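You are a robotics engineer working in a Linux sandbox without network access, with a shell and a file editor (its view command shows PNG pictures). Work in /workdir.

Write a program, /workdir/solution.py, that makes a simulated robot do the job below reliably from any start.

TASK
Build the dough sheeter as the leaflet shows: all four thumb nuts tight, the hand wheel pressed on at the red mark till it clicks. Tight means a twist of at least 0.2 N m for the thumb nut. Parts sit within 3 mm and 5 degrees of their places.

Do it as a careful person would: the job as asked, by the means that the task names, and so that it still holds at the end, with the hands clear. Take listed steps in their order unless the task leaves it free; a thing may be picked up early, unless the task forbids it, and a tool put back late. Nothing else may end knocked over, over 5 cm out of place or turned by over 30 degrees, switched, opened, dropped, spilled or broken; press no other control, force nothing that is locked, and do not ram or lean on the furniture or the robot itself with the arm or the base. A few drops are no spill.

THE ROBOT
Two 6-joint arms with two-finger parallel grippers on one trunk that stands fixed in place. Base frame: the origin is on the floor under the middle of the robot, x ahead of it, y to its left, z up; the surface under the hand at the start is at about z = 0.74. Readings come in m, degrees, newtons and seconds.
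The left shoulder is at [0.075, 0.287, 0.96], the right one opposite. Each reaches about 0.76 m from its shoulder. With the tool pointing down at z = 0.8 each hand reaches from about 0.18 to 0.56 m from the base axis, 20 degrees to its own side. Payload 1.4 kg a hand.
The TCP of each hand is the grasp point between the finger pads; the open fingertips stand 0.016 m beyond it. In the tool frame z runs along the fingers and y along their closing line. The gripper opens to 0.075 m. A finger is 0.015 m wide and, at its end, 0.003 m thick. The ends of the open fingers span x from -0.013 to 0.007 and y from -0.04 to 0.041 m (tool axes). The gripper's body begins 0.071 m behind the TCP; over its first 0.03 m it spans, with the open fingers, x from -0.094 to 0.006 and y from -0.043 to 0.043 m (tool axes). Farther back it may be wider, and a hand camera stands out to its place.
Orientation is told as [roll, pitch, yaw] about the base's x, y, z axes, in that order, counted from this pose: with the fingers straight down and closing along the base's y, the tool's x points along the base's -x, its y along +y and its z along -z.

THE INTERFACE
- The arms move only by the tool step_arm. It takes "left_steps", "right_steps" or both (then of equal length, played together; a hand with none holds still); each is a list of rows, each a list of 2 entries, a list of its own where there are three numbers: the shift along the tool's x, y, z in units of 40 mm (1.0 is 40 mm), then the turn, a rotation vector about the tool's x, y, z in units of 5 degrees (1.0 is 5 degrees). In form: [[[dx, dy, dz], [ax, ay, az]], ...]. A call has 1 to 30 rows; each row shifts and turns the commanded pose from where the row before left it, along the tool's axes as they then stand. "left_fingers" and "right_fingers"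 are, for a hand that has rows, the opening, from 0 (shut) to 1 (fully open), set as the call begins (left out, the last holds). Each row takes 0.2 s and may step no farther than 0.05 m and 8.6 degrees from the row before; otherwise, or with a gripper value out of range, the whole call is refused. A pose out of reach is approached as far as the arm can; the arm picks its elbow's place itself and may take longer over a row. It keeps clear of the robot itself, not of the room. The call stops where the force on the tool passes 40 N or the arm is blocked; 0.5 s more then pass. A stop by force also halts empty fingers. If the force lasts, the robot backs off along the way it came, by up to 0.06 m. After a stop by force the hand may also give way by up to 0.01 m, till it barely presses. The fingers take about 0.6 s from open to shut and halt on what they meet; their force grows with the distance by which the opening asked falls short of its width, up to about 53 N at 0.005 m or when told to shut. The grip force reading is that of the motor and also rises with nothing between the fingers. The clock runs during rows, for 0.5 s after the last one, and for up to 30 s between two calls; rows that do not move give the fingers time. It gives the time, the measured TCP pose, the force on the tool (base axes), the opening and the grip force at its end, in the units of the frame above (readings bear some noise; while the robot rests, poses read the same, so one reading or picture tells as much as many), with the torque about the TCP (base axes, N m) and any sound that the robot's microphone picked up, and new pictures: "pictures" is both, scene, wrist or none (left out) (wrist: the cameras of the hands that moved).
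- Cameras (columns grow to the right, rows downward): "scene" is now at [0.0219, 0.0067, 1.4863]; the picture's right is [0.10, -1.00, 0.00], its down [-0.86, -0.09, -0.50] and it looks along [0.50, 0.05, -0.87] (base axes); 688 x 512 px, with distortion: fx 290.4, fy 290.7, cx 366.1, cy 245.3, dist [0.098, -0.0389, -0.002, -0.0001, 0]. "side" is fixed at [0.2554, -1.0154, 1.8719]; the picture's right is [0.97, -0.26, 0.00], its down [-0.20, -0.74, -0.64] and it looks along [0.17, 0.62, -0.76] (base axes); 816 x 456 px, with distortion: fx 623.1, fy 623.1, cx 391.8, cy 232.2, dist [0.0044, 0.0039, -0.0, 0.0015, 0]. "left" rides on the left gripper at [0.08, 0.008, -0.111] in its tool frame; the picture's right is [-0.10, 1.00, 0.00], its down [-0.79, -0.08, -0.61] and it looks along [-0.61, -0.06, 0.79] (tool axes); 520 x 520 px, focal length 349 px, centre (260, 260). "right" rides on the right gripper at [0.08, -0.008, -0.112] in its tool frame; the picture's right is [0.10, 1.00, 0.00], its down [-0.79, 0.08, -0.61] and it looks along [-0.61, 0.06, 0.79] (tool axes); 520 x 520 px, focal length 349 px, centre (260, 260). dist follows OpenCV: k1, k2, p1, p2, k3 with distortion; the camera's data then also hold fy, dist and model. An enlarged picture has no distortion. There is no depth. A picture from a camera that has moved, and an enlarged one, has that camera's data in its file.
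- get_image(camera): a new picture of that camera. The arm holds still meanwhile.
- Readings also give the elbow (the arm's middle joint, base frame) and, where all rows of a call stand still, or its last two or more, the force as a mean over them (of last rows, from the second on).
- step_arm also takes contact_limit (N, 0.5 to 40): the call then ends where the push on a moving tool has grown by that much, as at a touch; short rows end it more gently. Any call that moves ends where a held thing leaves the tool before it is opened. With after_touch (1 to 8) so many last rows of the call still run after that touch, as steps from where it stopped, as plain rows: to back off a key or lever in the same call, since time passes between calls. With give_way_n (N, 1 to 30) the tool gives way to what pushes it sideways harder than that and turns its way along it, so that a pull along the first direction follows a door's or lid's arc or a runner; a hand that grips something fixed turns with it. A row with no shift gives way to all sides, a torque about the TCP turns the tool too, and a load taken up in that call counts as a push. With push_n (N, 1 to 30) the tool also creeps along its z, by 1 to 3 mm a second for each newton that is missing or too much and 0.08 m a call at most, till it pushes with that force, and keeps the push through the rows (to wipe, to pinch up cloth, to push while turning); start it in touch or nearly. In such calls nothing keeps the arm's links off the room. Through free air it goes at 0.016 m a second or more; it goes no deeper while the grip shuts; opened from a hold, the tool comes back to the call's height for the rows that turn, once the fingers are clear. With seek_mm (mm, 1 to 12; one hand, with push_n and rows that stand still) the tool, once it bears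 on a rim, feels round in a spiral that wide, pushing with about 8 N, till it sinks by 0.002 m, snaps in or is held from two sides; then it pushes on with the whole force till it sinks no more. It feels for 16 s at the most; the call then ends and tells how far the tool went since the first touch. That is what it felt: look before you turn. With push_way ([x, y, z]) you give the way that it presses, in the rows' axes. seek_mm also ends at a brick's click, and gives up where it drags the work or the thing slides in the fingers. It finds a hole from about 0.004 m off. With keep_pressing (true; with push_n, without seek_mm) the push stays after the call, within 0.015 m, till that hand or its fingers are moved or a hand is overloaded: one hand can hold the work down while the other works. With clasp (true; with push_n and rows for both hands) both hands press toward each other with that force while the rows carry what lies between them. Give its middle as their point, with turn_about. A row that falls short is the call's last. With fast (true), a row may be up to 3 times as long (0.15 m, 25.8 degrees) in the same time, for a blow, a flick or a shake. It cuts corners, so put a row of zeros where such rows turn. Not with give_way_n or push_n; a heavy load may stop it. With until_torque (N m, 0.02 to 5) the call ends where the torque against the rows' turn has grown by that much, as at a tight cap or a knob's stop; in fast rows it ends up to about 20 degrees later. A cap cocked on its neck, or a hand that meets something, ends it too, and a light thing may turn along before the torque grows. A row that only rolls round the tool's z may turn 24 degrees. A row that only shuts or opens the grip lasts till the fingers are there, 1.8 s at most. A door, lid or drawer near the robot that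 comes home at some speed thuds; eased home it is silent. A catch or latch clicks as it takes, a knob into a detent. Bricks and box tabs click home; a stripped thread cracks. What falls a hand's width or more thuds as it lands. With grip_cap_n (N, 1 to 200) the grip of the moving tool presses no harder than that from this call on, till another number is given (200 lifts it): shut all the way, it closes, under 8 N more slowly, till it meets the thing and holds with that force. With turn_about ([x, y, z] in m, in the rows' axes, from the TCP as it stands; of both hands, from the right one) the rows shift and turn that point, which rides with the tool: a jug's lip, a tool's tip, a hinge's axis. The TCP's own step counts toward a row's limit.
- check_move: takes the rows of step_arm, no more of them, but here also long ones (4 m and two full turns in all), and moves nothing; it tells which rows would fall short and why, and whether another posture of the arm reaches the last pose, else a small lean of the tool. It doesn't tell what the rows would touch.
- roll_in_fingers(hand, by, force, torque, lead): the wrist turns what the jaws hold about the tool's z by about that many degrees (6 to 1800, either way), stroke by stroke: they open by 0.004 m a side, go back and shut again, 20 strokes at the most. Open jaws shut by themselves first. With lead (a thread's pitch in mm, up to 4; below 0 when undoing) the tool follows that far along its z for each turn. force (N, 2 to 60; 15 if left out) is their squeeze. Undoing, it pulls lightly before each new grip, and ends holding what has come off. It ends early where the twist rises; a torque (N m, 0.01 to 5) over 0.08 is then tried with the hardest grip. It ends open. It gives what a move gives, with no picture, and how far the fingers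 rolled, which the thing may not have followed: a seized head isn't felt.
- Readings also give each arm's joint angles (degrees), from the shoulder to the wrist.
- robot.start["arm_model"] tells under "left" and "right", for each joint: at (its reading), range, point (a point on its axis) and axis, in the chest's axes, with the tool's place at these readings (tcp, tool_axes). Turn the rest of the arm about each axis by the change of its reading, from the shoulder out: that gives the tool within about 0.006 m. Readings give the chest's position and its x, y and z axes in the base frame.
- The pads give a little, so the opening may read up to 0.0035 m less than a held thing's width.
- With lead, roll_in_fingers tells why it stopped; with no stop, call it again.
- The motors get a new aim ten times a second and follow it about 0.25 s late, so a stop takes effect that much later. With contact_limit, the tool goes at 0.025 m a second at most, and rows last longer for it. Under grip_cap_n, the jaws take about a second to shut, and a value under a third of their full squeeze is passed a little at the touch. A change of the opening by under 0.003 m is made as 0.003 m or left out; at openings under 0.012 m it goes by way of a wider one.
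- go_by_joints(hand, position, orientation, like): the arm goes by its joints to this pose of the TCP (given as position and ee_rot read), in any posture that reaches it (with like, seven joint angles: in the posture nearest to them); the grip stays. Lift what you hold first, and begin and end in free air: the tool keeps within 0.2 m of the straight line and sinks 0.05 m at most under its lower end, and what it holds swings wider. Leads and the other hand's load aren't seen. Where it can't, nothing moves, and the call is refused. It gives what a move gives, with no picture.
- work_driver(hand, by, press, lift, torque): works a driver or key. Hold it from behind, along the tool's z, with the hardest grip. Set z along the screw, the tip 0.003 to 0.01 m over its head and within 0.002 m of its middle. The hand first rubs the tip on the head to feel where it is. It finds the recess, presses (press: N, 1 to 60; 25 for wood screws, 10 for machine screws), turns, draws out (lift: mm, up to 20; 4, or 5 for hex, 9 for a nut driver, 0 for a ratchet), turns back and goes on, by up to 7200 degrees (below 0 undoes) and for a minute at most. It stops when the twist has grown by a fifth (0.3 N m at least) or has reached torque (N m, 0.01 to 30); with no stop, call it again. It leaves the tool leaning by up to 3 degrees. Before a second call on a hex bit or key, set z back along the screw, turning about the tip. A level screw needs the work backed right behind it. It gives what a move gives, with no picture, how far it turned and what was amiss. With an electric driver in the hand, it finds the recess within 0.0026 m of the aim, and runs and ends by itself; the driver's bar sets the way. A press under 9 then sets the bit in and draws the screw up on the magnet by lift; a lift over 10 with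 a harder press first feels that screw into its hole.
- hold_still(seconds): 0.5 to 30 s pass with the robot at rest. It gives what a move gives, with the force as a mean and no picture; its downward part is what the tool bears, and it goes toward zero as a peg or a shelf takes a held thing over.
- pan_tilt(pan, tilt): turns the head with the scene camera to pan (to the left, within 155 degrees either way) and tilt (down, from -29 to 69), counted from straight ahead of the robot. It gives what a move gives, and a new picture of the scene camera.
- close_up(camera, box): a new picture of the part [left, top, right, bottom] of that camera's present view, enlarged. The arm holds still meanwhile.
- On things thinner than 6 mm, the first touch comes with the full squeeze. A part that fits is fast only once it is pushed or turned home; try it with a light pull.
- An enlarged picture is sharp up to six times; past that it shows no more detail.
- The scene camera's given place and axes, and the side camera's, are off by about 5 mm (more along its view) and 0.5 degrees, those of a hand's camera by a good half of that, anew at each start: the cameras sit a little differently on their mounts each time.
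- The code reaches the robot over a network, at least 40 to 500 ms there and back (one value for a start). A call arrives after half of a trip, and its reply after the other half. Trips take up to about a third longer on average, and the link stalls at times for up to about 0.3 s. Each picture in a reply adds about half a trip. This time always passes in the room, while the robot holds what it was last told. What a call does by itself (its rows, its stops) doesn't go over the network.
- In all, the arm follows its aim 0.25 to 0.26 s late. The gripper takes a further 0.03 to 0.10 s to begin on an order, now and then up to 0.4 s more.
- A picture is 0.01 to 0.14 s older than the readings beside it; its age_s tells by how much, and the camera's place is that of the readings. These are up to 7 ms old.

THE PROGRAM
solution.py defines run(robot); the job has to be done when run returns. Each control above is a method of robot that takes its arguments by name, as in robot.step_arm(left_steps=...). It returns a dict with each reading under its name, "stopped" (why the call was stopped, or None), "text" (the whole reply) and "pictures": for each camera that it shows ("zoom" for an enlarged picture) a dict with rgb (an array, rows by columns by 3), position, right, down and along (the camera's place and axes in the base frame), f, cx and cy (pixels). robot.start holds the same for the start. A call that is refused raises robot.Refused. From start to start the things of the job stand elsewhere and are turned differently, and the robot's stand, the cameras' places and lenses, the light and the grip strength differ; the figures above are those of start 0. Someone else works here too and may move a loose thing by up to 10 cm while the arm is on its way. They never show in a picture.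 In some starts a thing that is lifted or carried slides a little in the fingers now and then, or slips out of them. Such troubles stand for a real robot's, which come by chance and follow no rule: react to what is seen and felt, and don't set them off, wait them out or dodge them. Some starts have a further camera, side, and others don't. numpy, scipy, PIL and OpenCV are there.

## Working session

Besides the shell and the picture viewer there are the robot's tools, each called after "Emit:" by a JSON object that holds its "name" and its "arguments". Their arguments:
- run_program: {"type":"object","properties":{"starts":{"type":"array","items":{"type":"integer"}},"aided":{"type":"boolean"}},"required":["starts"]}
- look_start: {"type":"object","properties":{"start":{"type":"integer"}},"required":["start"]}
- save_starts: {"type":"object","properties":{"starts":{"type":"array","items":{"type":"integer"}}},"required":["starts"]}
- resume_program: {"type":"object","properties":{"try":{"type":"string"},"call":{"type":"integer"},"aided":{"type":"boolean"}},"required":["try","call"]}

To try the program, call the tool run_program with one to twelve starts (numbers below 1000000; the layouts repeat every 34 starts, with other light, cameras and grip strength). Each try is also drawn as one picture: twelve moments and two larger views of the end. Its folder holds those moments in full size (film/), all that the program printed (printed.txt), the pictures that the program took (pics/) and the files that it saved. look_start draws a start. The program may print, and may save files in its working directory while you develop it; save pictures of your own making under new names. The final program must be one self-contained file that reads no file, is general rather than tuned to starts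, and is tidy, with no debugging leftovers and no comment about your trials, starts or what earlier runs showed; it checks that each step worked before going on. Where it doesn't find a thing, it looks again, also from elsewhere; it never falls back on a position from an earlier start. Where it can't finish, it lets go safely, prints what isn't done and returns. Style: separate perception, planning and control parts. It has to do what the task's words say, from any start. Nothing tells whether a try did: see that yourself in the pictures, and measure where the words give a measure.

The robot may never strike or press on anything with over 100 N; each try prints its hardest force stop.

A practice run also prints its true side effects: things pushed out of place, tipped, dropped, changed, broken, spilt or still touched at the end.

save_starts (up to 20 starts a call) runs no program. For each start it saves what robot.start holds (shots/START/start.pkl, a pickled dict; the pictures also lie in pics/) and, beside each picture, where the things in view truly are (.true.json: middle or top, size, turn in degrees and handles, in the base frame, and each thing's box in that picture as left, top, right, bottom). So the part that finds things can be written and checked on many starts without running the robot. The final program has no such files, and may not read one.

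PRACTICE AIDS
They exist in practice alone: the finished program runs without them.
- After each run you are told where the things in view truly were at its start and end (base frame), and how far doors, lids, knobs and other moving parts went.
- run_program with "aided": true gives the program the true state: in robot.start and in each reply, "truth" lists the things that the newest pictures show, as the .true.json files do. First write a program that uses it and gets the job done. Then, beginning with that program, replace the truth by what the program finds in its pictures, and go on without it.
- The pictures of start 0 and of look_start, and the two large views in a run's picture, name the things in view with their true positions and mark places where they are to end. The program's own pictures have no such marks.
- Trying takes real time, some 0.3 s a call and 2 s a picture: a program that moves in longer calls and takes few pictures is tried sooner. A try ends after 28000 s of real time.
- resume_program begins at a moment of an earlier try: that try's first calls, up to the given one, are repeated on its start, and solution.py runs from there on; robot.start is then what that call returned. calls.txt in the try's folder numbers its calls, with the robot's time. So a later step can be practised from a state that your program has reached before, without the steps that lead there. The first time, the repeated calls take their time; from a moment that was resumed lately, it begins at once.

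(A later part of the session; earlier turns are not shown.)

Emit:
{"name": "run_program", "arguments": {"starts": [34,37,51,48,39,40,44,35], "aided": true}}

```text
start 34: the program ran to its end; ended at 2091 s after 1076 calls; force stops 0; side effects: none; picture: runs/041_start34/film.png
truly, at the start (base frame, m): sheeter base middle [0.45, 0.02, 0.804], turned -90.0 degrees; bearing block middle [0.327, -0.244, 0.758], turned -8.0 degrees; bearing block middle [0.329, -0.348, 0.758], turned 65.0 degrees; bearing block middle [0.512, -0.445, 0.758], turned -31.0 degrees; bearing block middle [0.478, -0.251, 0.758], turned 11.0 degrees; gap spacer middle [0.717, -0.374, 0.744], turned -79.0 degrees; clamp bar middle [0.329, -0.482, 0.748], turned -32.0 degrees; dough board middle [0.606, 0.082, 0.749], turned 86.0 degrees; gap spacer middle [0.431, -0.144, 0.744], turned 94.0 degrees; clamp bar middle [0.444, -0.384, 0.748], turned -174.0 degrees; dough board middle [0.629, -0.11, 0.749], turned -90.0 degrees; plain roller middle [0.416, 0.286, 0.766], turned -90.0 degrees; drive roller middle [0.431, 0.209, 0.766], turned -90.0 degrees; roller guard middle [0.407, 0.492, 0.754], turned -143.0 degrees; thumb nut middle [0.304, 0.126, 0.747], turned -1.0 degrees; thumb nut middle [0.303, 0.017, 0.747], turned 62.0 degrees
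truly, at the end (base frame, m): sheeter base middle [0.45, 0.02, 0.804], turned -90.0 degrees; bearing block middle [0.45, 0.125, 0.77], turned -90.0 degrees; bearing block middle [0.45, -0.085, 0.77], turned 90.0 degrees; bearing block middle [0.45, 0.125, 0.814], turned -90.0 degrees; bearing block middle [0.45, -0.085, 0.814], turned 90.0 degrees; gap spacer middle [0.45, -0.085, 0.792], turned -90.0 degrees; clamp bar middle [0.45, -0.085, 0.84], turned -90.0 degrees; dough board middle [0.394, 0.02, 0.801], turned 91.0 degrees; gap spacer middle [0.45, 0.126, 0.792], turned 90.0 degrees; clamp bar middle [0.45, 0.125, 0.84], turned -90.0 degrees; dough board middle [0.509, 0.021, 0.805], turned -88.0 degrees; plain roller middle [0.451, 0.018, 0.78], turned 180.0 degrees; drive roller middle [0.45, 0.007, 0.824], turned -180.0 degrees; roller guard middle [0.45, 0.021, 0.862], turned 89.0 degrees; thumb nut middle [0.478, 0.125, 0.859], turned -29.0 degrees; thumb nut middle [0.422, 0.125, 0.859], turned 130.0 degrees
near dough board: the part does not go in
thumb nut 1: stopped in row 7 (left hand): the held thing left the tool; the commanded pose is now the measured one
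ALL DONE
calls 1076 real 3617 s

start 37: the program ran to its end; ended at 2473 s after 1450 calls; force stops 0; side effects: none; picture: runs/041_start37/film.png
truly, at the start (base frame, m): sheeter base middle [0.481, 0.069, 0.804], turned -89.0 degrees; bearing block middle [0.553, -0.14, 0.758], turned 166.0 degrees; bearing block middle [0.576, -0.414, 0.758], turned 157.0 degrees; bearing block middle [0.519, -0.253, 0.758], turned -31.0 degrees; bearing block middle [0.354, -0.344, 0.758], turned -61.0 degrees; gap spacer middle [0.388, -0.214, 0.744], turned -26.0 degrees; clamp bar middle [0.388, -0.45, 0.748], turned 143.0 degrees; dough board middle [0.659, 0.124, 0.749], turned -91.0 degrees; gap spacer middle [0.38, -0.11, 0.744], turned 91.0 degrees; clamp bar middle [0.458, -0.339, 0.748], turned -87.0 degrees; dough board middle [0.631, -0.078, 0.749], turned -86.0 degrees; plain roller middle [0.553, 0.379, 0.766], turned -91.0 degrees; drive roller middle [0.566, 0.301, 0.766], turned -91.0 degrees; roller guard middle [0.571, 0.512, 0.754], turned -22.0 degrees; thumb nut middle [0.387, 0.24, 0.747], turned 34.0 degrees; thumb nut middle [0.351, 0.115, 0.747], turned -175.0 degrees
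truly, at the end (base frame, m): sheeter base middle [0.481, 0.069, 0.804], turned -89.0 degrees; bearing block middle [0.482, -0.036, 0.77], turned 91.0 degrees; bearing block middle [0.482, -0.036, 0.814], turned 90.0 degrees; bearing block middle [0.479, 0.174, 0.77], turned 91.0 degrees; bearing block middle [0.48, 0.174, 0.817], turned -89.0 degrees; gap spacer middle [0.481, -0.035, 0.792], turned -89.0 degrees; clamp bar middle [0.481, -0.035, 0.84], turned 91.0 degrees; dough board middle [0.536, 0.069, 0.801], turned 90.0 degrees; gap spacer middle [0.479, 0.174, 0.792], turned 91.0 degrees; clamp bar middle [0.48, 0.175, 0.843], turned -89.0 degrees; dough board middle [0.425, 0.069, 0.801], turned -90.0 degrees; plain roller middle [0.479, 0.071, 0.78], turned -179.0 degrees; drive roller middle [0.481, 0.056, 0.826], turned -179.0 degrees; roller guard middle [0.482, 0.07, 0.864], turned -89.0 degrees; thumb nut middle [0.507, 0.174, 0.862], turned 43.0 degrees; thumb nut middle [0.451, 0.174, 0.863], turned 47.0 degrees
near dough board: the part does not go in
gap spacer away from the red mark: the part is not seen in its seat
gap spacer away from the red mark: the part is not seen in its seat
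gap spacer away from the red mark: the part is not seen in its seat
clamp bar away from the red mark: the part is not seen in its seat
clamp bar at the red mark: the part is not seen in its seat
ALL DONE
calls 1450 real 4801 s

start 51: the program ran to its end; ended at 2041 s after 1296 calls; force stops 0; side effects: none; picture: runs/041_start51/film.png
truly, at the start (base frame, m): sheeter base middle [0.507, 0.118, 0.804], turned -88.0 degrees; bearing block middle [0.757, -0.194, 0.758], turned 168.0 degrees; bearing block middle [0.425, -0.205, 0.758], turned -22.0 degrees; bearing block middle [0.362, -0.31, 0.758], turned 134.0 degrees; bearing block middle [0.516, -0.427, 0.758], turned 118.0 degrees; gap spacer middle [0.493, -0.168, 0.744], turned -163.0 degrees; clamp bar middle [0.325, -0.021, 0.748], turned 175.0 degrees; dough board middle [0.666, 0.189, 0.749], turned -95.0 degrees; gap spacer middle [0.392, -0.091, 0.744], turned 31.0 degrees; clamp bar middle [0.598, -0.29, 0.748], turned -108.0 degrees; dough board middle [0.658, -0.02, 0.749], turned -91.0 degrees; plain roller middle [0.481, 0.394, 0.766], turned -91.0 degrees; drive roller middle [0.495, 0.316, 0.766], turned -91.0 degrees; roller guard middle [0.489, 0.562, 0.754], turned -21.0 degrees; thumb nut middle [0.352, 0.25, 0.747], turned 125.0 degrees; thumb nut middle [0.375, 0.153, 0.747], turned 9.0 degrees
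truly, at the end (base frame, m): sheeter base middle [0.507, 0.118, 0.804], turned -88.0 degrees; bearing block middle [0.51, 0.013, 0.817], turned -88.0 degrees; bearing block middle [0.503, 0.223, 0.77], turned -88.0 degrees; bearing block middle [0.511, 0.013, 0.77], turned 92.0 degrees; bearing block middle [0.503, 0.223, 0.814], turned -88.0 degrees; gap spacer middle [0.511, 0.013, 0.792], turned 92.0 degrees; clamp bar middle [0.503, 0.224, 0.84], turned -88.0 degrees; dough board middle [0.451, 0.117, 0.801], turned -89.0 degrees; gap spacer middle [0.503, 0.223, 0.792], turned 92.0 degrees; clamp bar middle [0.51, 0.013, 0.843], turned -88.0 degrees; dough board middle [0.563, 0.12, 0.801], turned -87.0 degrees; plain roller middle [0.508, 0.116, 0.78], turned 2.0 degrees; drive roller middle [0.508, 0.106, 0.826], turned -178.0 degrees; roller guard middle [0.506, 0.12, 0.864], turned -88.0 degrees; thumb nut middle [0.482, 0.012, 0.863], turned 146.0 degrees; thumb nut middle [0.475, 0.222, 0.86], turned -95.0 degrees
far dough board: the part is not seen in its seat
gap spacer at the red mark: the part is not seen in its seat
gap spacer at the red mark: the part is not seen in its seat
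upper bearing block at the red mark: the part is not seen in its seat
clamp bar away from the red mark: the part is not seen in its seat
clamp bar at the red mark: the part is not seen in its seat
hand wheel: the part does not go in
ALL DONE
calls 1296 real 3946 s

start 48: the program ran to its end; ended at 2090 s after 1178 calls; force stops 0; side effects: none; picture: runs/041_start48/film.png
truly, at the start (base frame, m): sheeter base middle [0.49, 0.212, 0.804], turned -89.0 degrees; bearing block middle [0.345, -0.074, 0.758], turned 73.0 degrees; bearing block middle [0.52, -0.252, 0.758], turned -98.0 degrees; bearing block middle [0.507, -0.16, 0.758], turned 54.0 degrees; bearing block middle [0.42, -0.182, 0.758], turned -166.0 degrees; gap spacer middle [0.457, -0.075, 0.744], turned 53.0 degrees; clamp bar middle [0.461, 0.005, 0.748], turned 107.0 degrees; dough board middle [0.655, 0.272, 0.749], turned -88.0 degrees; gap spacer middle [0.359, 0.011, 0.744], turned 75.0 degrees; clamp bar middle [0.633, -0.087, 0.748], turned 77.0 degrees; dough board middle [0.646, 0.069, 0.749], turned -93.0 degrees; plain roller middle [0.531, 0.492, 0.766], turned -88.0 degrees; drive roller middle [0.548, 0.414, 0.766], turned -88.0 degrees; roller guard middle [0.49, 0.681, 0.754], turned 105.0 degrees; thumb nut middle [0.359, 0.374, 0.747], turned -42.0 degrees; thumb nut middle [0.32, 0.25, 0.747], turned -136.0 degrees
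truly, at the end (base frame, m): sheeter base middle [0.49, 0.212, 0.804], turned -89.0 degrees; bearing block middle [0.488, 0.317, 0.77], turned 91.0 degrees; bearing block middle [0.492, 0.107, 0.814], turned -89.0 degrees; bearing block middle [0.488, 0.317, 0.814], turned 91.0 degrees; bearing block middle [0.493, 0.107, 0.77], turned -89.0 degrees; gap spacer middle [0.492, 0.107, 0.792], turned 91.0 degrees; clamp bar middle [0.488, 0.318, 0.84], turned 91.0 degrees; dough board middle [0.546, 0.213, 0.801], turned -89.0 degrees; gap spacer middle [0.488, 0.317, 0.792], turned 91.0 degrees; clamp bar middle [0.492, 0.107, 0.84], turned 92.0 degrees; dough board middle [0.434, 0.211, 0.801], turned 90.0 degrees; plain roller middle [0.491, 0.211, 0.78], turned -179.0 degrees; drive roller middle [0.491, 0.2, 0.824], turned -179.0 degrees; roller guard middle [0.489, 0.211, 0.862], turned -89.0 degrees; thumb nut middle [0.46, 0.317, 0.859], turned -90.0 degrees; thumb nut middle [0.52, 0.108, 0.859], turned -170.0 degrees
roller guard: the part does not go in
roller guard: the part does not go in
thumb nut 3: the part is not where it was
ALL DONE
calls 1178 real 4019 s

start 39: the program ran to its end; ended at 1672 s after 930 calls; force stops 0; side effects: none; picture: runs/041_start39/film.png
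truly, at the start (base frame, m): sheeter base middle [0.512, 0.187, 0.804], turned -91.0 degrees; bearing block middle [0.351, -0.066, 0.758], turned -13.0 degrees; bearing block middle [0.385, -0.302, 0.758], turned -124.0 degrees; bearing block middle [0.391, -0.186, 0.758], turned -101.0 degrees; bearing block middle [0.375, -0.235, 0.758], turned -88.0 degrees; gap spacer middle [0.518, -0.179, 0.744], turned -135.0 degrees; clamp bar middle [0.485, -0.086, 0.748], turned 81.0 degrees; dough board middle [0.65, 0.235, 0.749], turned -90.0 degrees; gap spacer middle [0.758, -0.133, 0.744], turned 9.0 degrees; clamp bar middle [0.498, -0.014, 0.748], turned -78.0 degrees; dough board middle [0.656, 0.029, 0.749], turned -85.0 degrees; plain roller middle [0.508, 0.456, 0.766], turned -91.0 degrees; drive roller middle [0.522, 0.378, 0.766], turned -91.0 degrees; roller guard middle [0.537, 0.634, 0.754], turned 15.0 degrees; thumb nut middle [0.36, 0.273, 0.747], turned -5.0 degrees; thumb nut middle [0.379, 0.218, 0.747], turned 22.0 degrees
truly, at the end (base frame, m): sheeter base middle [0.512, 0.187, 0.804], turned -91.0 degrees; bearing block middle [0.514, 0.292, 0.77], turned 89.0 degrees; bearing block middle [0.51, 0.082, 0.814], turned -91.0 degrees; bearing block middle [0.51, 0.083, 0.77], turned -91.0 degrees; bearing block middle [0.514, 0.293, 0.814], turned 89.0 degrees; gap spacer middle [0.514, 0.292, 0.792], turned 89.0 degrees; clamp bar middle [0.514, 0.293, 0.84], turned 89.0 degrees; dough board middle [0.456, 0.189, 0.801], turned -91.0 degrees; gap spacer middle [0.51, 0.082, 0.792], turned 89.0 degrees; clamp bar middle [0.51, 0.082, 0.84], turned -91.0 degrees; dough board middle [0.568, 0.187, 0.801], turned -91.0 degrees; plain roller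 middle [0.512, 0.187, 0.78], turned 179.0 degrees; drive roller middle [0.512, 0.175, 0.824], turned 179.0 degrees; roller guard middle [0.511, 0.187, 0.862], turned -91.0 degrees; thumb nut middle [0.538, 0.082, 0.859], turned -46.0 degrees; thumb nut middle [0.486, 0.293, 0.859], turned -152.0 degrees
ALL DONE
calls 930 real 3063 s

start 40: the program ran to its end; ended at 1417 s after 831 calls; force stops 0; side effects: none; picture: runs/041_start40/film.png
truly, at the start (base frame, m): sheeter base middle [0.404, 0.183, 0.804], turned -87.0 degrees; bearing block middle [0.294, -0.02, 0.758], turned 103.0 degrees; bearing block middle [0.248, -0.131, 0.758], turned -169.0 degrees; bearing block middle [0.284, -0.364, 0.758], turned 172.0 degrees; bearing block middle [0.296, -0.271, 0.758], turned -69.0 degrees; gap spacer middle [0.328, -0.139, 0.744], turned -96.0 degrees; clamp bar middle [0.43, -0.022, 0.748], turned -146.0 degrees; dough board middle [0.562, 0.238, 0.749], turned -92.0 degrees; gap spacer middle [0.299, -0.205, 0.744], turned 90.0 degrees; clamp bar middle [0.61, -0.198, 0.748], turned -7.0 degrees; dough board middle [0.547, 0.02, 0.749], turned -90.0 degrees; plain roller middle [0.401, 0.45, 0.766], turned -91.0 degrees; drive roller middle [0.414, 0.372, 0.766], turned -91.0 degrees; roller guard middle [0.524, 0.641, 0.754], turned 75.0 degrees; thumb nut middle [0.252, 0.31, 0.747], turned -142.0 degrees; thumb nut middle [0.249, 0.202, 0.747], turned 91.0 degrees
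truly, at the end (base frame, m): sheeter base middle [0.404, 0.183, 0.804], turned -87.0 degrees; bearing block middle [0.399, 0.288, 0.77], turned 93.0 degrees; bearing block middle [0.408, 0.078, 0.814], turned 93.0 degrees; bearing block middle [0.408, 0.078, 0.77], turned -87.0 degrees; bearing block middle [0.399, 0.288, 0.814], turned -87.0 degrees; gap spacer middle [0.399, 0.288, 0.792], turned -87.0 degrees; clamp bar middle [0.399, 0.288, 0.84], turned -88.0 degrees; dough board middle [0.46, 0.186, 0.801], turned -87.0 degrees; gap spacer middle [0.409, 0.078, 0.792], turned 93.0 degrees; clamp bar middle [0.408, 0.078, 0.84], turned -88.0 degrees; dough board middle [0.348, 0.181, 0.801], turned -88.0 degrees; plain roller middle [0.404, 0.183, 0.78], turned -177.0 degrees; drive roller middle [0.404, 0.17, 0.824], turned -177.0 degrees; roller guard middle [0.403, 0.183, 0.862], turned -87.0 degrees; thumb nut middle [0.427, 0.289, 0.859], turned 97.0 degrees; thumb nut middle [0.437, 0.079, 0.859], turned 27.0 degrees
ALL DONE
calls 831 real 2667 s

start 44: the program ran to its end; ended at 1874 s after 986 calls; force stops 0; side effects: none; picture: runs/041_start44/film.png
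truly, at the start (base frame, m): sheeter base middle [0.554, 0.162, 0.804], turned -90.0 degrees; bearing block middle [0.484, -0.255, 0.758], turned 178.0 degrees; bearing block middle [0.56, -0.008, 0.758], turned 82.0 degrees; bearing block middle [0.612, -0.286, 0.758], turned 46.0 degrees; bearing block middle [0.536, -0.245, 0.758], turned 7.0 degrees; gap spacer middle [0.423, -0.015, 0.744], turned -81.0 degrees; clamp bar middle [0.489, -0.09, 0.748], turned 93.0 degrees; dough board middle [0.692, 0.218, 0.749], turned -91.0 degrees; gap spacer middle [0.449, -0.158, 0.744], turned -43.0 degrees; clamp bar middle [0.396, -0.283, 0.748], turned 73.0 degrees; dough board middle [0.694, 0.011, 0.749], turned -90.0 degrees; plain roller middle [0.494, 0.441, 0.766], turned -92.0 degrees; drive roller middle [0.506, 0.363, 0.766], turned -92.0 degrees; roller guard middle [0.531, 0.591, 0.754], turned 144.0 degrees; thumb nut middle [0.405, 0.278, 0.747], turned -13.0 degrees; thumb nut middle [0.4, 0.224, 0.747], turned -106.0 degrees
truly, at the end (base frame, m): sheeter base middle [0.554, 0.162, 0.804], turned -90.0 degrees; bearing block middle [0.555, 0.058, 0.77], turned 90.0 degrees; bearing block middle [0.555, 0.268, 0.77], turned 90.0 degrees; bearing block middle [0.554, 0.057, 0.814], turned 90.0 degrees; bearing block middle [0.555, 0.268, 0.814], turned 90.0 degrees; gap spacer middle [0.554, 0.268, 0.792], turned -90.0 degrees; clamp bar middle [0.554, 0.268, 0.84], turned 90.0 degrees; dough board middle [0.61, 0.163, 0.801], turned -90.0 degrees; gap spacer middle [0.554, 0.057, 0.792], turned -90.0 degrees; clamp bar middle [0.554, 0.057, 0.84], turned 90.0 degrees; dough board middle [0.499, 0.162, 0.801], turned -90.0 degrees; plain roller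 middle [0.556, 0.165, 0.78], turned 180.0 degrees; drive roller middle [0.554, 0.149, 0.824], turned 180.0 degrees; roller guard middle [0.555, 0.161, 0.862], turned 90.0 degrees; thumb nut middle [0.526, 0.057, 0.859], turned -104.0 degrees; thumb nut middle [0.526, 0.267, 0.859], turned -125.0 degrees
gap spacer away from the red mark: the part is not seen in its seat
clamp bar away from the red mark: the part is not seen in its seat
ALL DONE
calls 986 real 3393 s

start 35: the program ran to its end; ended at 1715 s after 1034 calls; force stops 0; side effects: none; picture: runs/041_start35/film.png
truly, at the start (base frame, m): sheeter base middle [0.45, 0.12, 0.804], turned -90.0 degrees; bearing block middle [0.31, -0.035, 0.758], turned -28.0 degrees; bearing block middle [0.428, -0.349, 0.758], turned 9.0 degrees; bearing block middle [0.348, -0.217, 0.758], turned 101.0 degrees; bearing block middle [0.484, -0.049, 0.758], turned -85.0 degrees; gap spacer middle [0.479, -0.108, 0.744], turned -71.0 degrees; clamp bar middle [0.464, -0.194, 0.748], turned -64.0 degrees; dough board middle [0.604, 0.2, 0.749], turned -98.0 degrees; gap spacer middle [0.526, -0.323, 0.744], turned -53.0 degrees; clamp bar middle [0.354, -0.342, 0.748], turned 61.0 degrees; dough board middle [0.602, -0.063, 0.749], turned -86.0 degrees; plain roller middle [0.475, 0.441, 0.766], turned -88.0 degrees; drive roller middle [0.492, 0.364, 0.766], turned -88.0 degrees; roller guard middle [0.498, 0.59, 0.754], turned 156.0 degrees; thumb nut middle [0.327, 0.288, 0.747], turned -71.0 degrees; thumb nut middle [0.32, 0.095, 0.747], turned 163.0 degrees
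truly, at the end (base frame, m): sheeter base middle [0.45, 0.12, 0.804], turned -90.0 degrees; bearing block middle [0.45, 0.226, 0.77], turned 90.0 degrees; bearing block middle [0.45, 0.015, 0.814], turned 90.0 degrees; bearing block middle [0.45, 0.015, 0.77], turned 90.0 degrees; bearing block middle [0.45, 0.226, 0.814], turned -90.0 degrees; gap spacer middle [0.449, 0.226, 0.792], turned -90.0 degrees; clamp bar middle [0.45, 0.226, 0.84], turned 90.0 degrees; dough board middle [0.506, 0.12, 0.801], turned -90.0 degrees; gap spacer middle [0.45, 0.015, 0.792], turned -90.0 degrees; clamp bar middle [0.45, 0.015, 0.84], turned 90.0 degrees; dough board middle [0.394, 0.12, 0.801], turned -90.0 degrees; plain roller middle [0.451, 0.123, 0.78], turned 180.0 degrees; drive roller middle [0.449, 0.107, 0.824], turned -180.0 degrees; roller guard middle [0.45, 0.121, 0.862], turned 90.0 degrees; thumb nut middle [0.422, 0.015, 0.859], turned 142.0 degrees; thumb nut middle [0.478, 0.015, 0.859], turned -37.0 degrees
lower bearing block away from the red mark: the part is not where it was
gap spacer away from the red mark: the part is not seen in its seat
upper bearing block away from the red mark: the part is not seen in its seat
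clamp bar away from the red mark: the part is not seen in its seat
ALL DONE
calls 1034 real 3303 s
```

```bash
cd /workdir; for s in 44 35; do echo == $s; grep -n -E "SETBACK|HUNT|COMPLETE|DRAG|FREE|PECK|EASE|LAY|PUT|STRESS|left the tool|^     \*|last0" runs/041_start$s/log.txt | grep -v "last0.[7-9]" | cut -c1-190; done
```

```text
== 44
7:COMPLETE lower bearing block away from the red mark
54:COMPLETE lower bearing block at the red mark
102:  look24 r ok1 tool[-0.2 0.6 -0.6][0.0 -0.0 0.0] EST-TRUE[0.5 -3.3 0.0] ray[0.83 0.05 -0.56] last0.68 B0.82 low: 
104:COMPLETE plain roller
155:COMPLETE far dough board
168:PUT_DOWN left 
235:PECK_AROUND left  
257:COMPLETE near dough board
275:PUT_DOWN right 
346:COMPLETE gap spacer away from the red mark
391:  look74 l ok1 tool[-0.1 0.1 -0.3][-0.0 0.0 0.0] EST-TRUE[-0.1 -2.3 -11.0] ray[0.56 -0.01 -0.83] tilt7 last0.27 B0.86 low: spa0.27
392:SETBACK in lower_onto the part is not seen in its seat
398:HUNT spacer[554 265 788]  gap spacer away from the red mark
399:  HUNT1 spacer views1 6s found0
400:     *57 [0.78] [550 262 809] up [0.03 -0.11 0.99]  EST-TRUE[-3.9 -4.6 6.1] tilt7
405:  HUNT1 spacer views2 8s found1
406:     *146 [0.81 0.85] [553 265 803] up [-0.01 -0.11 0.99]  EST-TRUE[-0.5 -2.2 -0.2] tilt7
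410:EASE spacer[553 264 799] gap spacer away from the red mark 
432:COMPLETE gap spacer at the red mark
492:COMPLETE upper bearing block away from the red mark
509:PUT_DOWN right 
559:COMPLETE upper bearing block at the red mark
606:COMPLETE drive roller
694:COMPLETE clamp bar away from the red mark
731:  look142 l ok1 tool[-0.1 -0.2 0.1][0.0 0.0 0.0] EST-TRUE[-0.1 -3.3 -11.0] ray[0.75 -0.01 -0.66] tilt8 last0.33 B0.77 low: cla0.33
732:SETBACK in lower_onto the part is not seen in its seat
738:HUNT clamp[554 265 832]  clamp bar away from the red mark
739:  HUNT3 clamp views1 7s found0
740:     *78 [0.83] [552 265 851] up [0.01 -0.10 0.99]  EST-TRUE[-1.5 -3.0 0.4] tilt8
745:  HUNT3 clamp views2 8s found1
746:     *166 [0.83 0.80] [553 265 851] up [0.01 -0.10 0.99]  EST-TRUE[-0.6 -2.7 -0.4] tilt8
750:EASE clamp[553 265 843] clamp bar away from the red mark 
776:COMPLETE clamp bar at the red mark
818:COMPLETE roller guard
856:PECK_AROUND left  
869:COMPLETE thumb nut 1
905:PECK_AROUND left  
937:PECK_AROUND left  
1026:COMPLETE thumb nut 2
1057:PECK_AROUND left  
1137:COMPLETE thumb nut 3
1264:COMPLETE thumb nut 4
1288:PECK_AROUND left  
1366:COMPLETE hand wheel
1428:  look234 r ok1 tool[-0.6 1.2 -0.3][0.0 0.0 0.1] last0.60 B0.74 low: dri0.06 pla0.19 boa0.35
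== 35
7:COMPLETE lower bearing block away from the red mark
23:SETBACK in take the part is not where it was
30:HUNT block[316 -35 740]  lower bearing block away from the red mark
31:  HUNT1 block views1 11s found0
32:     *117 [0.88] [335 -111 756] up [-0.01 0.07 1.00]  EST-TRUE[8.4 -2.1 -1.6] tilt0
38:  HUNT1 block views2 10s found1
39:     *204 [0.78 0.83] [333 -110 758] up [0.00 -0.01 1.00]  EST-TRUE[6.3 -1.0 0.1] tilt0
83:COMPLETE lower bearing block at the red mark
134:COMPLETE plain roller
202:COMPLETE far dough board
217:PUT_DOWN left 
264:PECK_AROUND left  
295:PECK_AROUND left  
312:COMPLETE near dough board
327:PUT_DOWN right 
386:PECK_AROUND left  
410:COMPLETE gap spacer away from the red mark
425:PUT_DOWN right 
474:  look91 l ok1 tool[0.4 -0.3 -0.6][0.0 -0.1 -0.1] EST-TRUE[4.8 0.1 -11.0] ray[0.38 -0.02 -0.93] tilt7 last0.49 B0.89 low: blo0.34 spa0.49
475:SETBACK in lower_onto the part is not seen in its seat
481:HUNT spacer[455 225 788]  gap spacer away from the red mark
482:  HUNT3 spacer views1 5s found0
483:     *72 [0.86] [455 225 802] up [0.01 -0.09 1.00]  EST-TRUE[5.3 0.5 -1.3] tilt7
488:  HUNT3 spacer views2 7s found1
489:     *171 [0.86 0.92] [455 225 803] up [0.01 -0.12 0.99]  EST-TRUE[4.5 0.1 -0.4] tilt7
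493:EASE spacer[455 225 799] gap spacer away from the red mark 
519:COMPLETE gap spacer at the red mark
561:COMPLETE upper bearing block away from the red mark
602:  look116 l ok1 tool[-0.5 -0.3 -0.7][-0.0 0.1 0.0] EST-TRUE[4.8 0.1 -4.0] ray[0.65 -0.03 -0.76] tilt2 last0.49 B0.85 low: blo0.49
603:SETBACK in lower_onto the part is not seen in its seat
609:HUNT block[455 225 796]  upper bearing block away from the red mark
610:  HUNT5 block views1 9s found0
611:     *81 [0.78] [455 225 817] up [0.00 -0.02 1.00]  EST-TRUE[5.3 0.5 -1.4] tilt2
616:  HUNT5 block views2 10s found1
617:     *188 [0.78 0.86] [455 225 818] up [-0.00 -0.02 1.00]  EST-TRUE[4.5 0.1 -0.4] tilt2
621:EASE block[454 225 800] upper bearing block away from the red mark 
640:  look122 l ok1 tool[0.3 0.2 -0.6][-0.0 0.0 -0.0] EST-TRUE[4.8 0.1 -4.0] ray[0.48 -0.03 -0.87] tilt2 last0.60 B0.89 low: 
642:COMPLETE upper bearing block at the red mark
686:COMPLETE drive roller
775:COMPLETE clamp bar away from the red mark
790:PUT_DOWN right 
837:  look163 l ok1 tool[-0.0 -0.1 -0.4][0.0 0.0 0.0] EST-TRUE[5.8 -0.9 -11.0] ray[0.65 -0.03 -0.76] tilt8 last0.37 B0.80 low: cla0.37
838:SETBACK in lower_onto the part is not seen in its seat
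844:HUNT clamp[455 225 832]  clamp bar away from the red mark
845:  HUNT7 clamp views1 3s found0
846:     *83 [0.81] [452 224 854] up [-0.00 -0.11 0.99]  EST-TRUE[2.9 -1.6 3.5] tilt8
852:  HUNT7 clamp views2 4s found1
853:     *173 [0.80 0.87] [454 226 851] up [0.01 -0.14 0.99]  EST-TRUE[5.5 -0.3 -0.4] tilt8
857:EASE clamp[455 225 843] clamp bar away from the red mark 
879:COMPLETE clamp bar at the red mark
920:COMPLETE roller guard
965:PECK_AROUND left  
983:COMPLETE thumb nut 1
1078:COMPLETE thumb nut 2
1110:PECK_AROUND left  
1152:PECK_AROUND left  
1220:COMPLETE thumb nut 3
1254:PECK_AROUND left  
1294:PECK_AROUND left  
1368:COMPLETE thumb nut 4
1455:COMPLETE hand wheel
1515:  look259 r ok1 tool[-0.6 1.3 -0.1][0.0 -0.0 0.2] last0.54 B0.73 low: gua0.46 blo0.29
```

```bash
cd /workdir; for s in 34 37 51 48; do echo == $s; grep -n -E "SETBACK|HUNT |COMPLETE (far|near|gap|upp|cla|dri|rol|thumb nut 1)|DRAG|FREE|EASE|LAY|left the tool|last0" runs/041_start$s/log.txt | grep -E -v "last0.[7-9].*low: *$" | sed -E 's/tool\[[^]]*\]\[[^]]*\]//; s/ray\[[^]]*\]//' | cut -c1-130; done
```

```text
== 34
68:  look14 r ok1  EST-TRUE[6.0 -11.8 0.0]  last0.69 B0.83 low: 
132:  look27 l ok1  EST-TRUE[3.4 -11.8 0.0]  last0.69 B0.85 low: 
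215:COMPLETE far dough board
358:  look66 r ok1  EST-TRUE[2.2 -12.3 -4.0]  tilt4 last0.60 B0.76 low: 
360:COMPLETE near dough board
575:SETBACK in lower_onto the part does not go in
577:LAY_ASIDE left
655:  look101 l ok1  EST-TRUE[4.2 -11.4 0.0]  last0.98 B0.73 low: boa0.19
657:COMPLETE gap spacer away from the red mark
714:COMPLETE gap spacer at the red mark
749:  look121 r ok1  EST-TRUE[3.4 -11.8 0.0]  last0.90 B0.72 low: boa0.23
751:COMPLETE upper bearing block away from the red mark
795:  look131 r ok1  EST-TRUE[5.0 -11.8 0.0]  last0.80 B0.73 low: boa0.40
797:COMPLETE upper bearing block at the red mark
837:  look141 r ok1  EST-TRUE[3.4 -11.8 0.0]  last0.79 B0.70 low: boa0.28
839:COMPLETE drive roller
970:COMPLETE clamp bar away from the red mark
1030:  look171 r ok1  EST-TRUE[5.0 -11.8 0.0]  last0.86 B0.75 low: boa0.30
1032:COMPLETE clamp bar at the red mark
1077:  look180 r ok1  EST-TRUE[3.4 -11.8 0.0]  last0.86 B0.82 low: boa0.45
1079:COMPLETE roller guard
1120:  look188 l ok1  EST-TRUE[4.2 -12.8 -0.4]  last0.93 B0.77 low: boa0.14
1122:COMPLETE thumb nut 1
1164:  look197 l ok1  EST-TRUE[5.0 -12.1 0.0]  last0.91 B0.78 low: boa0.39
1201:  #781 1419s(7) l n10 [487.8 117.5 874.3] [0.1 -12.0 -43.1] F [0 -0 0] T [-0.03 -0.01 0.01] w23.4 g0 fast=True f=24.4 stopped
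1202:SETBACK in screw_down stopped in row 7 (left hand): the held thing left the tool; the commanded pose is now the measured one
1212:  look200 l ok1  EST-TRUE[5.0 -12.1 0.0]  last0.91 B0.76 low: boa0.36
1237:  look203 l ok1  EST-TRUE[5.0 -12.1 0.0]  last0.92 B0.80 low: boa0.38
1296:  look213 r ok1  EST-TRUE[122.4 -113.6 120.0]  last0.87 B0.85 low: boa0.43
1299:  look214 r ok1  EST-TRUE[122.4 -113.6 120.0]  last0.86 B0.76 low: boa0.17
1302:  look215 r ok1  EST-TRUE[122.4 -113.6 120.0]  last0.82 B0.77 low: boa0.44 boa0.03
1305:  look216 r ok1  EST-TRUE[122.4 -113.6 120.0]  last0.89 B0.79 low: boa0.06
1344:  look217 r ok1  EST-TRUE[122.4 -113.6 112.0]  last0.81 B0.82 low: boa0.30
1394:  look225 r ok1  EST-TRUE[3.4 -222.1 8.0]  last0.87 B0.79 low: boa0.29
1397:  look226 r ok1  EST-TRUE[3.4 -222.1 8.0]  last0.88 B0.78 low: boa0.09
1400:  look227 r ok1  EST-TRUE[3.4 -222.1 8.0]  last0.94 B0.77 low: boa0.49
1403:  look228 r ok1  EST-TRUE[3.4 -222.1 8.0]  last0.91 B0.79 low: pla0.32 boa0.44
1442:  look229 r ok1  EST-TRUE[3.4 -222.1 0.0]  last0.80 B0.81 low: boa0.32
1484:  look237 l ok1  EST-TRUE[5.0 -11.6 0.0]  last0.89 B0.82 low: boa0.32
1487:  look238 l ok1  EST-TRUE[5.0 -11.6 0.0]  last0.80 B0.84 low: boa0.47
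1490:  look239 l ok1  EST-TRUE[5.0 -11.6 0.0]  last0.87 B0.87 low: boa0.46
1533:  look240 l ok1  EST-TRUE[5.0 -11.6 0.0]  last0.83 B0.87 low: boa0.24
1592:  look251 r ok1  last0.60 B0.74 low: gua0.26 boa0.22 blo0.43
== 37
232:COMPLETE far dough board
325:COMPLETE near dough board
521:SETBACK in lower_onto the part does not go in
523:LAY_ASIDE right
530:SETBACK in put_down a pose is out of reach
536:SETBACK in put_down a pose is out of reach
545:HUNT board[546 -129 743]  near dough board
691:COMPLETE gap spacer away from the red mark
732:  look118 l ok1  EST-TRUE[1.1 1.3 -11.0]  tilt7 last0.40 B0.85 low: spa0.40
733:SETBACK in lower_onto the part is not seen in its seat
739:HUNT spacer[481 175 788]  gap spacer away from the red mark
751:EASE spacer[481 175 799] gap spacer away from the red mark 
774:  look124 l ok1  EST-TRUE[1.1 1.3 -11.0]  tilt7 last0.53 B0.85 low: whe0.42
775:SETBACK in ease the part is not seen in its seat
781:HUNT spacer[481 175 788]  gap spacer away from the red mark
793:EASE spacer[481 175 799] gap spacer away from the red mark 
816:  look130 l ok1  EST-TRUE[2.1 1.3 -11.0]  tilt7 last0.53 B0.86 low: whe0.38
817:SETBACK in ease the part is not seen in its seat
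823:HUNT spacer[481 175 788]  gap spacer away from the red mark
835:EASE spacer[481 175 799] gap spacer away from the red mark 
859:COMPLETE gap spacer at the red mark
911:COMPLETE upper bearing block away from the red mark
968:  look161 l ok1  EST-TRUE[2.1 1.3 -4.0]  tilt2 last0.61 B0.85 low: 
970:COMPLETE upper bearing block at the red mark
1060:COMPLETE drive roller
1186:COMPLETE clamp bar away from the red mark
1253:  look212 l ok1  EST-TRUE[2.1 1.3 -4.0]  tilt2 last0.49 B0.68 low: dri0.39 cla0.49
1254:SETBACK in lower_onto the part is not seen in its seat
1260:HUNT clamp[481 175 832]  clamp bar away from the red mark
1274:COMPLETE clamp bar at the red mark
1315:  look222 r ok1  EST-TRUE[3.1 2.3 -11.0]  tilt8 last0.29 B0.71 low: dri0.37 cla0.29
1316:SETBACK in lower_onto the part is not seen in its seat
1322:HUNT clamp[484 -35 832]  clamp bar at the red mark
1334:EASE clamp[483 -34 843] clamp bar at the red mark 
1357:  look229 r ok1  EST-TRUE[3.1 1.3 0.0]  last0.88 B0.83 low: dri0.34
1359:COMPLETE roller guard
1444:COMPLETE thumb nut 1
1497:  look252 l ok1  EST-TRUE[1.1 0.7 0.0]  last0.95 B0.77 low: gua0.45 cla0.23
1500:  look253 l ok1  EST-TRUE[1.1 0.7 0.0]  last0.90 B0.76 low: gua0.40
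1503:  look254 l ok1  EST-TRUE[1.1 0.7 0.0]  last0.87 B0.73 low: gua0.36
1604:  look255 l ok1  EST-TRUE[2.1 1.7 -3.0]  last0.95 B0.77 low: bas0.38
1639:  look262 r ok1  EST-TRUE[-50.9 -209.1 5.0]  last0.81 B0.79 low: boa0.49
1642:  look263 r ok1  EST-TRUE[-50.9 -209.1 5.0]  last0.94 B0.63 low: gua0.27
1644:  look264 r ok1  EST-TRUE[-50.9 -209.1 5.0]  last0.84 B0.80 low: gua0.43 dri0.41
1647:  look265 r ok1  EST-TRUE[-50.9 -209.1 5.0]  last0.85 B0.80 low: gua0.46 dri0.43
1798:  look266 r ok1  EST-TRUE[105.1 -150.1 112.0]  last0.36 B0.82 low: dri0.27 blo0.49 nut0.36
1840:  look274 r ok1  EST-TRUE[5.1 -208.3 5.0]  last0.87 B0.67 low: dri0.36 nut0.41
1843:  look275 r ok1  EST-TRUE[5.1 -208.3 5.0]  last0.86 B0.66 low: nut0.32
1845:  look276 r ok1  EST-TRUE[5.1 -208.3 5.0]  last0.75 B0.77 low: dri0.33 nut0.20 nut0.43
1848:  look277 r ok1  EST-TRUE[5.1 -208.3 5.0]  last0.80 B0.75 low: dri0.33 boa0.49 nut0.22 nut0.43
1902:  look278 r ok1  EST-TRUE[5.1 -208.3 -3.0]  last0.80 B0.72 low: dri0.03 nut0.24 nut0.30
1965:  look289 l ok1  EST-TRUE[2.1 0.9 0.0]  last0.89 B0.80 low: blo0.19 nut0.49
1968:  look290 l ok1  EST-TRUE[2.1 0.9 0.0]  last0.86 B0.78 low: nut0.32
1971:  look291 l ok1  EST-TRUE[2.1 0.9 0.0]  last0.86 B0.78 low: nut0.35
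2028:  look292 l ok1  EST-TRUE[2.1 0.9 -4.0]  last0.81 B0.84 low: boa0.30
2031:FREE wheel[772 -199 740] hand wheel
2032:DRAG wheel[772 -199 740] pull right cost1.3 3N way[-92 -39 0] z[0.76 0.11 -0.64]
2110:  look305 r ok1  last0.31 B0.64 low: gua0.16 whe0.31 blo0.42 nut0.25
== 51
238:COMPLETE far dough board
299:  look57 l ok1  EST-TRUE[12.0 0.7 -4.0]  tilt4 last0.59 B0.76 low: 
300:SETBACK in lower_onto the part is not seen in its seat
306:HUNT board[577 120 792]  far dough board
393:COMPLETE near dough board
523:COMPLETE gap spacer away from the red mark
566:COMPLETE gap spacer at the red mark
628:  look107 r ok1  EST-TRUE[15.3 -0.5 -11.0]  tilt7 last0.44 B0.81 low: spa0.44
629:SETBACK in lower_onto the part is not seen in its seat
635:HUNT spacer[525 13 788]  gap spacer at the red mark
647:EASE spacer[525 13 799] gap spacer at the red mark 
667:  look113 r ok1  EST-TRUE[14.3 -0.5 -11.0]  tilt7 last0.38 B0.84 low: spa0.38
668:SETBACK in ease the part is not seen in its seat
674:HUNT spacer[525 13 788]  gap spacer at the red mark
686:EASE spacer[525 13 798] gap spacer at the red mark 
712:COMPLETE upper bearing block away from the red mark
786:COMPLETE upper bearing block at the red mark
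787:FREE block[773 -193 740] upper bearing block at the red mark
788:DRAG block[773 -193 740] pull right cost1.4 3N way[-40 -6 0] z[0.80 0.12 -0.59]
888:  look154 l ok1  EST-TRUE[15.3 -0.5 -4.0]  tilt2 last0.57 B0.83 low: 
889:SETBACK in lower_onto the part is not seen in its seat
895:HUNT block[525 13 796]  upper bearing block at the red mark
908:COMPLETE drive roller
1043:COMPLETE clamp bar away from the red mark
1089:  look186 l ok1  EST-TRUE[12.7 -1.7 -11.0]  tilt8 last0.38 B0.79 low: blo0.47 cla0.38
1090:SETBACK in lower_onto the part is not seen in its seat
1096:HUNT clamp[517 222 832]  clamp bar away from the red mark
1109:EASE clamp[517 222 843] clamp bar away from the red mark 
1131:COMPLETE clamp bar at the red mark
1184:  look202 r ok1  EST-TRUE[14.3 -0.5 -4.0]  tilt1 last0.47 B0.63 low: cla0.47
1185:SETBACK in lower_onto the part is not seen in its seat
1191:HUNT clamp[525 13 832]  clamp bar at the red mark
1204:COMPLETE roller guard
1268:COMPLETE thumb nut 1
1410:  look235 l ok1  EST-TRUE[15.3 -0.6 0.0]  last0.95 B0.83 low: dri0.40
1413:  look236 l ok1  EST-TRUE[15.3 -0.6 0.0]  last0.79 B0.65 low: gua0.35
1415:  look237 l ok1  EST-TRUE[15.3 -0.6 0.0]  last0.90 B0.76 low: bas0.38 cla0.46
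1418:  look238 l ok1  EST-TRUE[15.3 -0.6 0.0]  last0.91 B0.76 low: bas0.46 gua0.46 dri0.48 pla0.09 cla0.33
1483:  look239 l ok1  EST-TRUE[15.3 -0.6 -4.0]  last0.28 B0.70 low: pla0.24 cla0.39 nut0.28
1530:  look249 l ok1  EST-TRUE[71.3 1.7 4.0]  last0.88 B0.71 low: nut0.22
1533:  look250 l ok1  EST-TRUE[71.3 1.7 4.0]  last0.81 B0.59 low: bas0.35 gua0.36 nut0.39
1535:  look251 l ok1  EST-TRUE[71.3 1.7 4.0]  last0.84 B0.62 low: bas0.33 nut0.25
1538:  look252 l ok1  EST-TRUE[71.3 1.7 4.0]  last0.77 B0.59 low: gua0.45 nut0.36
1615:  look253 l ok1  EST-TRUE[71.3 1.7 -4.0]  last0.33 B0.53 low: bas0.39 gua0.48 nut0.33 nut0.23
1686:  look266 l ok1  EST-TRUE[13.7 -0.8 0.0]  last0.90 B0.91 low: boa0.16
1863:SETBACK in press_on the part does not go in
1865:LAY_ASIDE right
1938:  look293 r ok1  last0.58 B0.63 low: gua0.14 boa0.15 blo0.13 blo0.40 cla0.26
== 48
102:  look25 l ok1  EST-TRUE[0.8 2.2 0.0]  last0.69 B0.85 low: 
167:COMPLETE far dough board
252:COMPLETE near dough board
413:COMPLETE gap spacer away from the red mark
459:COMPLETE gap spacer at the red mark
507:COMPLETE upper bearing block away from the red mark
548:COMPLETE upper bearing block at the red mark
555:  look105 r ok1  EST-TRUE[0.1 2.2 0.0]  last0.57 B0.85 low: 
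614:COMPLETE drive roller
674:COMPLETE clamp bar away from the red mark
710:COMPLETE clamp bar at the red mark
763:COMPLETE roller guard
923:SETBACK in lower_onto the part does not go in
925:LAY_ASIDE left
1133:SETBACK in lower_onto the part does not go in
1135:LAY_ASIDE left
1225:  look197 l ok1  EST-TRUE[0.4 3.2 -0.4]  last0.85 B0.91 low: whe0.45
1227:COMPLETE thumb nut 1
1273:  look207 l ok1  EST-TRUE[157.1 -54.2 120.0]  last0.91 B0.84 low: whe0.31
1279:  look209 l ok1  EST-TRUE[157.1 -54.2 120.0]  last0.84 B0.85 low: boa0.36
1361:  look218 l ok1  EST-TRUE[144.8 -141.4 120.0]  last0.92 B0.87 low: dri0.45
1368:  look220 l ok1  EST-TRUE[144.8 -141.4 120.0]  last0.84 B0.85 low: dri0.46
1371:  look221 l ok1  EST-TRUE[144.8 -141.4 120.0]  last0.88 B0.85 low: gua0.48 dri0.49
1412:  look222 l ok1  EST-TRUE[144.8 -141.4 112.0]  last0.77 B0.83 low: dri0.26
1421:SETBACK in take the part is not where it was
1427:HUNT nut[320 251 740]  thumb nut 3
1494:  look236 l ok1  EST-TRUE[0.8 1.9 -0.0]  last0.84 B0.81 low: dri0.43 blo0.41
1497:  look237 l ok1  EST-TRUE[0.8 1.9 -0.0]  last0.89 B0.81 low: dri0.39
1636:FREE wheel[772 -108 740] hand wheel
1637:DRAG wheel[772 -108 740] pull right cost0.9 3N way[-97 -26 0] z[0.74 0.20 -0.64]
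1739:  look267 r ok1  last0.81 B0.85 low: cla0.42
```

```bash
cd /workdir; cat src/c_robot.py | sed -n 60,138p; cat dev/r1.py
```

```text
    """Joint angles for one or many tool poses, and how much farther (m) the arm could stretch there."""
    grip = poses[..., :3, :3] @ TOOL_DOWN
    centre = poses[..., :3, 3] - grip @ WRIST_TO_TCP - arm_root(hand)
    swing = np.arctan2(centre[..., 1], centre[..., 0])
    grip = turns_about(2, -swing) @ grip
    sideways, pitch = np.arcsin(np.clip(grip[..., 1, 2], -1, 1)), np.arctan2(grip[..., 0, 2], grip[..., 2, 2])
    grip = turns_about(0, sideways) @ turns_about(1, -pitch) @ grip
    out = np.hypot(centre[..., 0], centre[..., 1]) - SHOULDER_OUT + WRIST_LINK * np.sin(pitch)
    rise = centre[..., 2] + WRIST_LINK * np.cos(pitch)
    fore, distance, bend = np.linalg.norm(FOREARM), np.hypot(out, rise), np.pi
    for _ in range(7):
        span = distance + shortfall * straightness(bend)
        bend = np.arccos(np.clip((span ** 2 - UPPER_ARM ** 2 - fore ** 2) / (2 * UPPER_ARM * fore), -1, 1))
    shoulder = np.arctan2(out, rise) - np.arctan2(fore * np.sin(bend), UPPER_ARM + fore * np.cos(bend))
    elbow = bend + STRAIGHT_ELBOW
    roll = -np.arctan2(grip[..., 1, 0], grip[..., 0, 0])
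    return np.stack([swing, shoulder, elbow, wrapped(pitch + np.pi - shoulder - elbow), sideways, roll], -1), UPPER_ARM + fore - span


def unsteadiness(q):
    """0 for an arm that comes to rest at once, up to 1 for one so stretched that it sways after each move."""
    return np.clip((STEADY_ELBOW - q[..., 2]) / (STEADY_ELBOW - STRAIGHTEST_ELBOW), 0, 1)


def body_clearance(poses):
    """How far a hand at these tool poses stays from the robot's own body."""
    points = poses[..., None, :3, 3] + np.einsum('...ij,kj->...ki', poses[..., :3, :3], HAND_BALLS[:, :3])
    outside = np.maximum(np.stack([points[..., 0], np.abs(points[..., 1]), points[..., 2]], -1) - BODY_CORNER, 0)
    return (np.linalg.norm(outside, axis=-1) - HAND_BALLS[:, 3]).min(-1)


def tool_turned(yaw=0.0, tilt=0.0, lean=0.0):
    """Fingers down and closing across yaw; tilt lowers the camera's side, lean tips the tool along its closing line."""
    return rot_z(yaw) @ rot_x(lean) @ rot_y(-tilt) @ TOOL_DOWN


# The finger on the tool's +y side with the grip shut (mm): its outer and its inner outline as the hand camera sees them.
FINGER_OUTER = [(7.7, 1.9, 14.5), (7.9, 3.6, 3.9), (7.6, 5.8, -7.4), (8, 6.7, -13.7), (8.3, 16.4, -37.3), (9.1, 22.7, -54.7)]
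FINGER_INNER = [(7.9, 0.2, 15.9), (-4.1, 0.1, 15.8), (-8.2, 0.1, 11.4), (-17, 0, 0.9), (-27.3, 0.7, -10.8), (-39.2, 1.1, -27)]
FINGER_ROOT = [(-72, 1, -58), (9, 1, -70), (9, 27, -70), (9, 27, -58)]
BALL = unit(np.array([v for v in itertools.product((-3, -1, 1, 3), repeat=3) if np.abs(v).max() == 3], float))
SLIDE_EDGE = np.array([(8, -80, -56), (8, 80, -56)]) * MM


def both_fingers(points, opening):
    points = np.array(points) * MM + (0, opening / 2, 0)
    return [points, points * (1, -1, 1)]


def finger_outlines(opening):
    shape = Shape(2)
    for outline in both_fingers(FINGER_OUTER, opening) + both_fingers(FINGER_INNER, opening):
        for a, b in zip(outline[:-1] / MM, outline[1:] / MM):
            shape.line(a, b)
    return shape


def span(a, b, step):
    return np.linspace(a, b, max(2, int(np.ceil(abs(b - a) / step)) + 1))


@functools.lru_cache(64)
def hand_points(hand, opening_mm):
    """Points all over the side of a hand that can meet something (tool frame); the fingers' ends come first."""
    points = []
    for z in (16, 11, 5, -2, -10, -18, -26, -34, -42, -50, -57):
        back = np.interp(z, (-57, -45, -27, 1, 16), (-88, -64, -41, -18, -5))
        thick = np.interp(z, (-57, -37, -14, 4, 16), (24, 17, 7.5, 4, 2.5))
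        points += [(x, s * (opening_mm / 2 + y), z) for x in span(back, 8, 7) for y in span(0, thick, 9) for s in (-1, 1)]
    wide = max(45, opening_mm / 2 + 25)
    points += [(x, y, -57) for x in span(-94, 8, 9) for y in span(-wide, wide, 9)]
    for z in (-66, -75, -84, -93, -101):
        half = wide if z > -80 else 45
        points += [(x, y, z) for x in (-94, 8) for y in span(-half, half, 9)]
        points += [(x, y, z) for x in span(-94, 8, 9) for y in (-half, half)]
    points += [(-44 + 33 * np.cos(a), 33 * np.sin(a), z) for a in np.arange(12) * 30 * DEG for z in span(-112, -170, 15)]
    y = 8 * SIDE[hand]
    points += [(x, y + s, -120 - (80 - x) * 0.15) for x in span(-10, 75, 8) for s in (-5, 5)]
    return np.vstack([points, (84, y, -116) + 23 * BALL]) * MM
from core import *
import json,pickle,sys
def pic(run,name):
    d=json.load(open(f'/workdir/runs/{run}/pics/{name}.json')); d['rgb']=cv2.imread(f'/workdir/runs/{run}/pics/{name}.png')[...,::-1].copy(); return d
run='040_start6'
st=pickle.load(open(f'/workdir/runs/{run}/ck_2.pkl','rb'))
w=World(st['outline'])
for k,p,s in st['parts']: w.add(k,p).state=s
H=HeadEye(); H.whole=View.__new__(View); H.whole.__dict__,H.error=st['head']
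B=w.base.pose; print(np.round(B,4))
S=[p for p in w.parts if p.kind!='plain']
for name,h in (('118_zoom',32),('123_zoom',32),('193_zoom',32),('188_zoom',32)):
    v=H.view(pic(run,name)); G=B@frame((0,0,(40+h)*MM),rot_z(-90*DEG))
    for parts,lab in ((S,'all'),([w.base],'base')):
        v=H.view(pic(run,name))
        place_camera(v,parts,[(SHAPES['plain'],G)],HeadEye.DOUBT*(1 if lab=='all' else 4))
        out=[]
        for y0 in (-2,0,2):
            piv=frame(G[:3,3]); fit=fit_edges([v],[(SHAPES['plain'],G)],[p.body for p in w.assembly()],piv,[.003,.003,.0005]+[.015]*3,start=np.r_[0,y0*MM,0,0,0,0],spreads=(4,2,1.3))
            out.append(np.round((fit.motion@piv-piv)[:3,3]*1e3,1))
        print(name,lab,np.round(v.pose[:3,3]*1e3,1),out)
```

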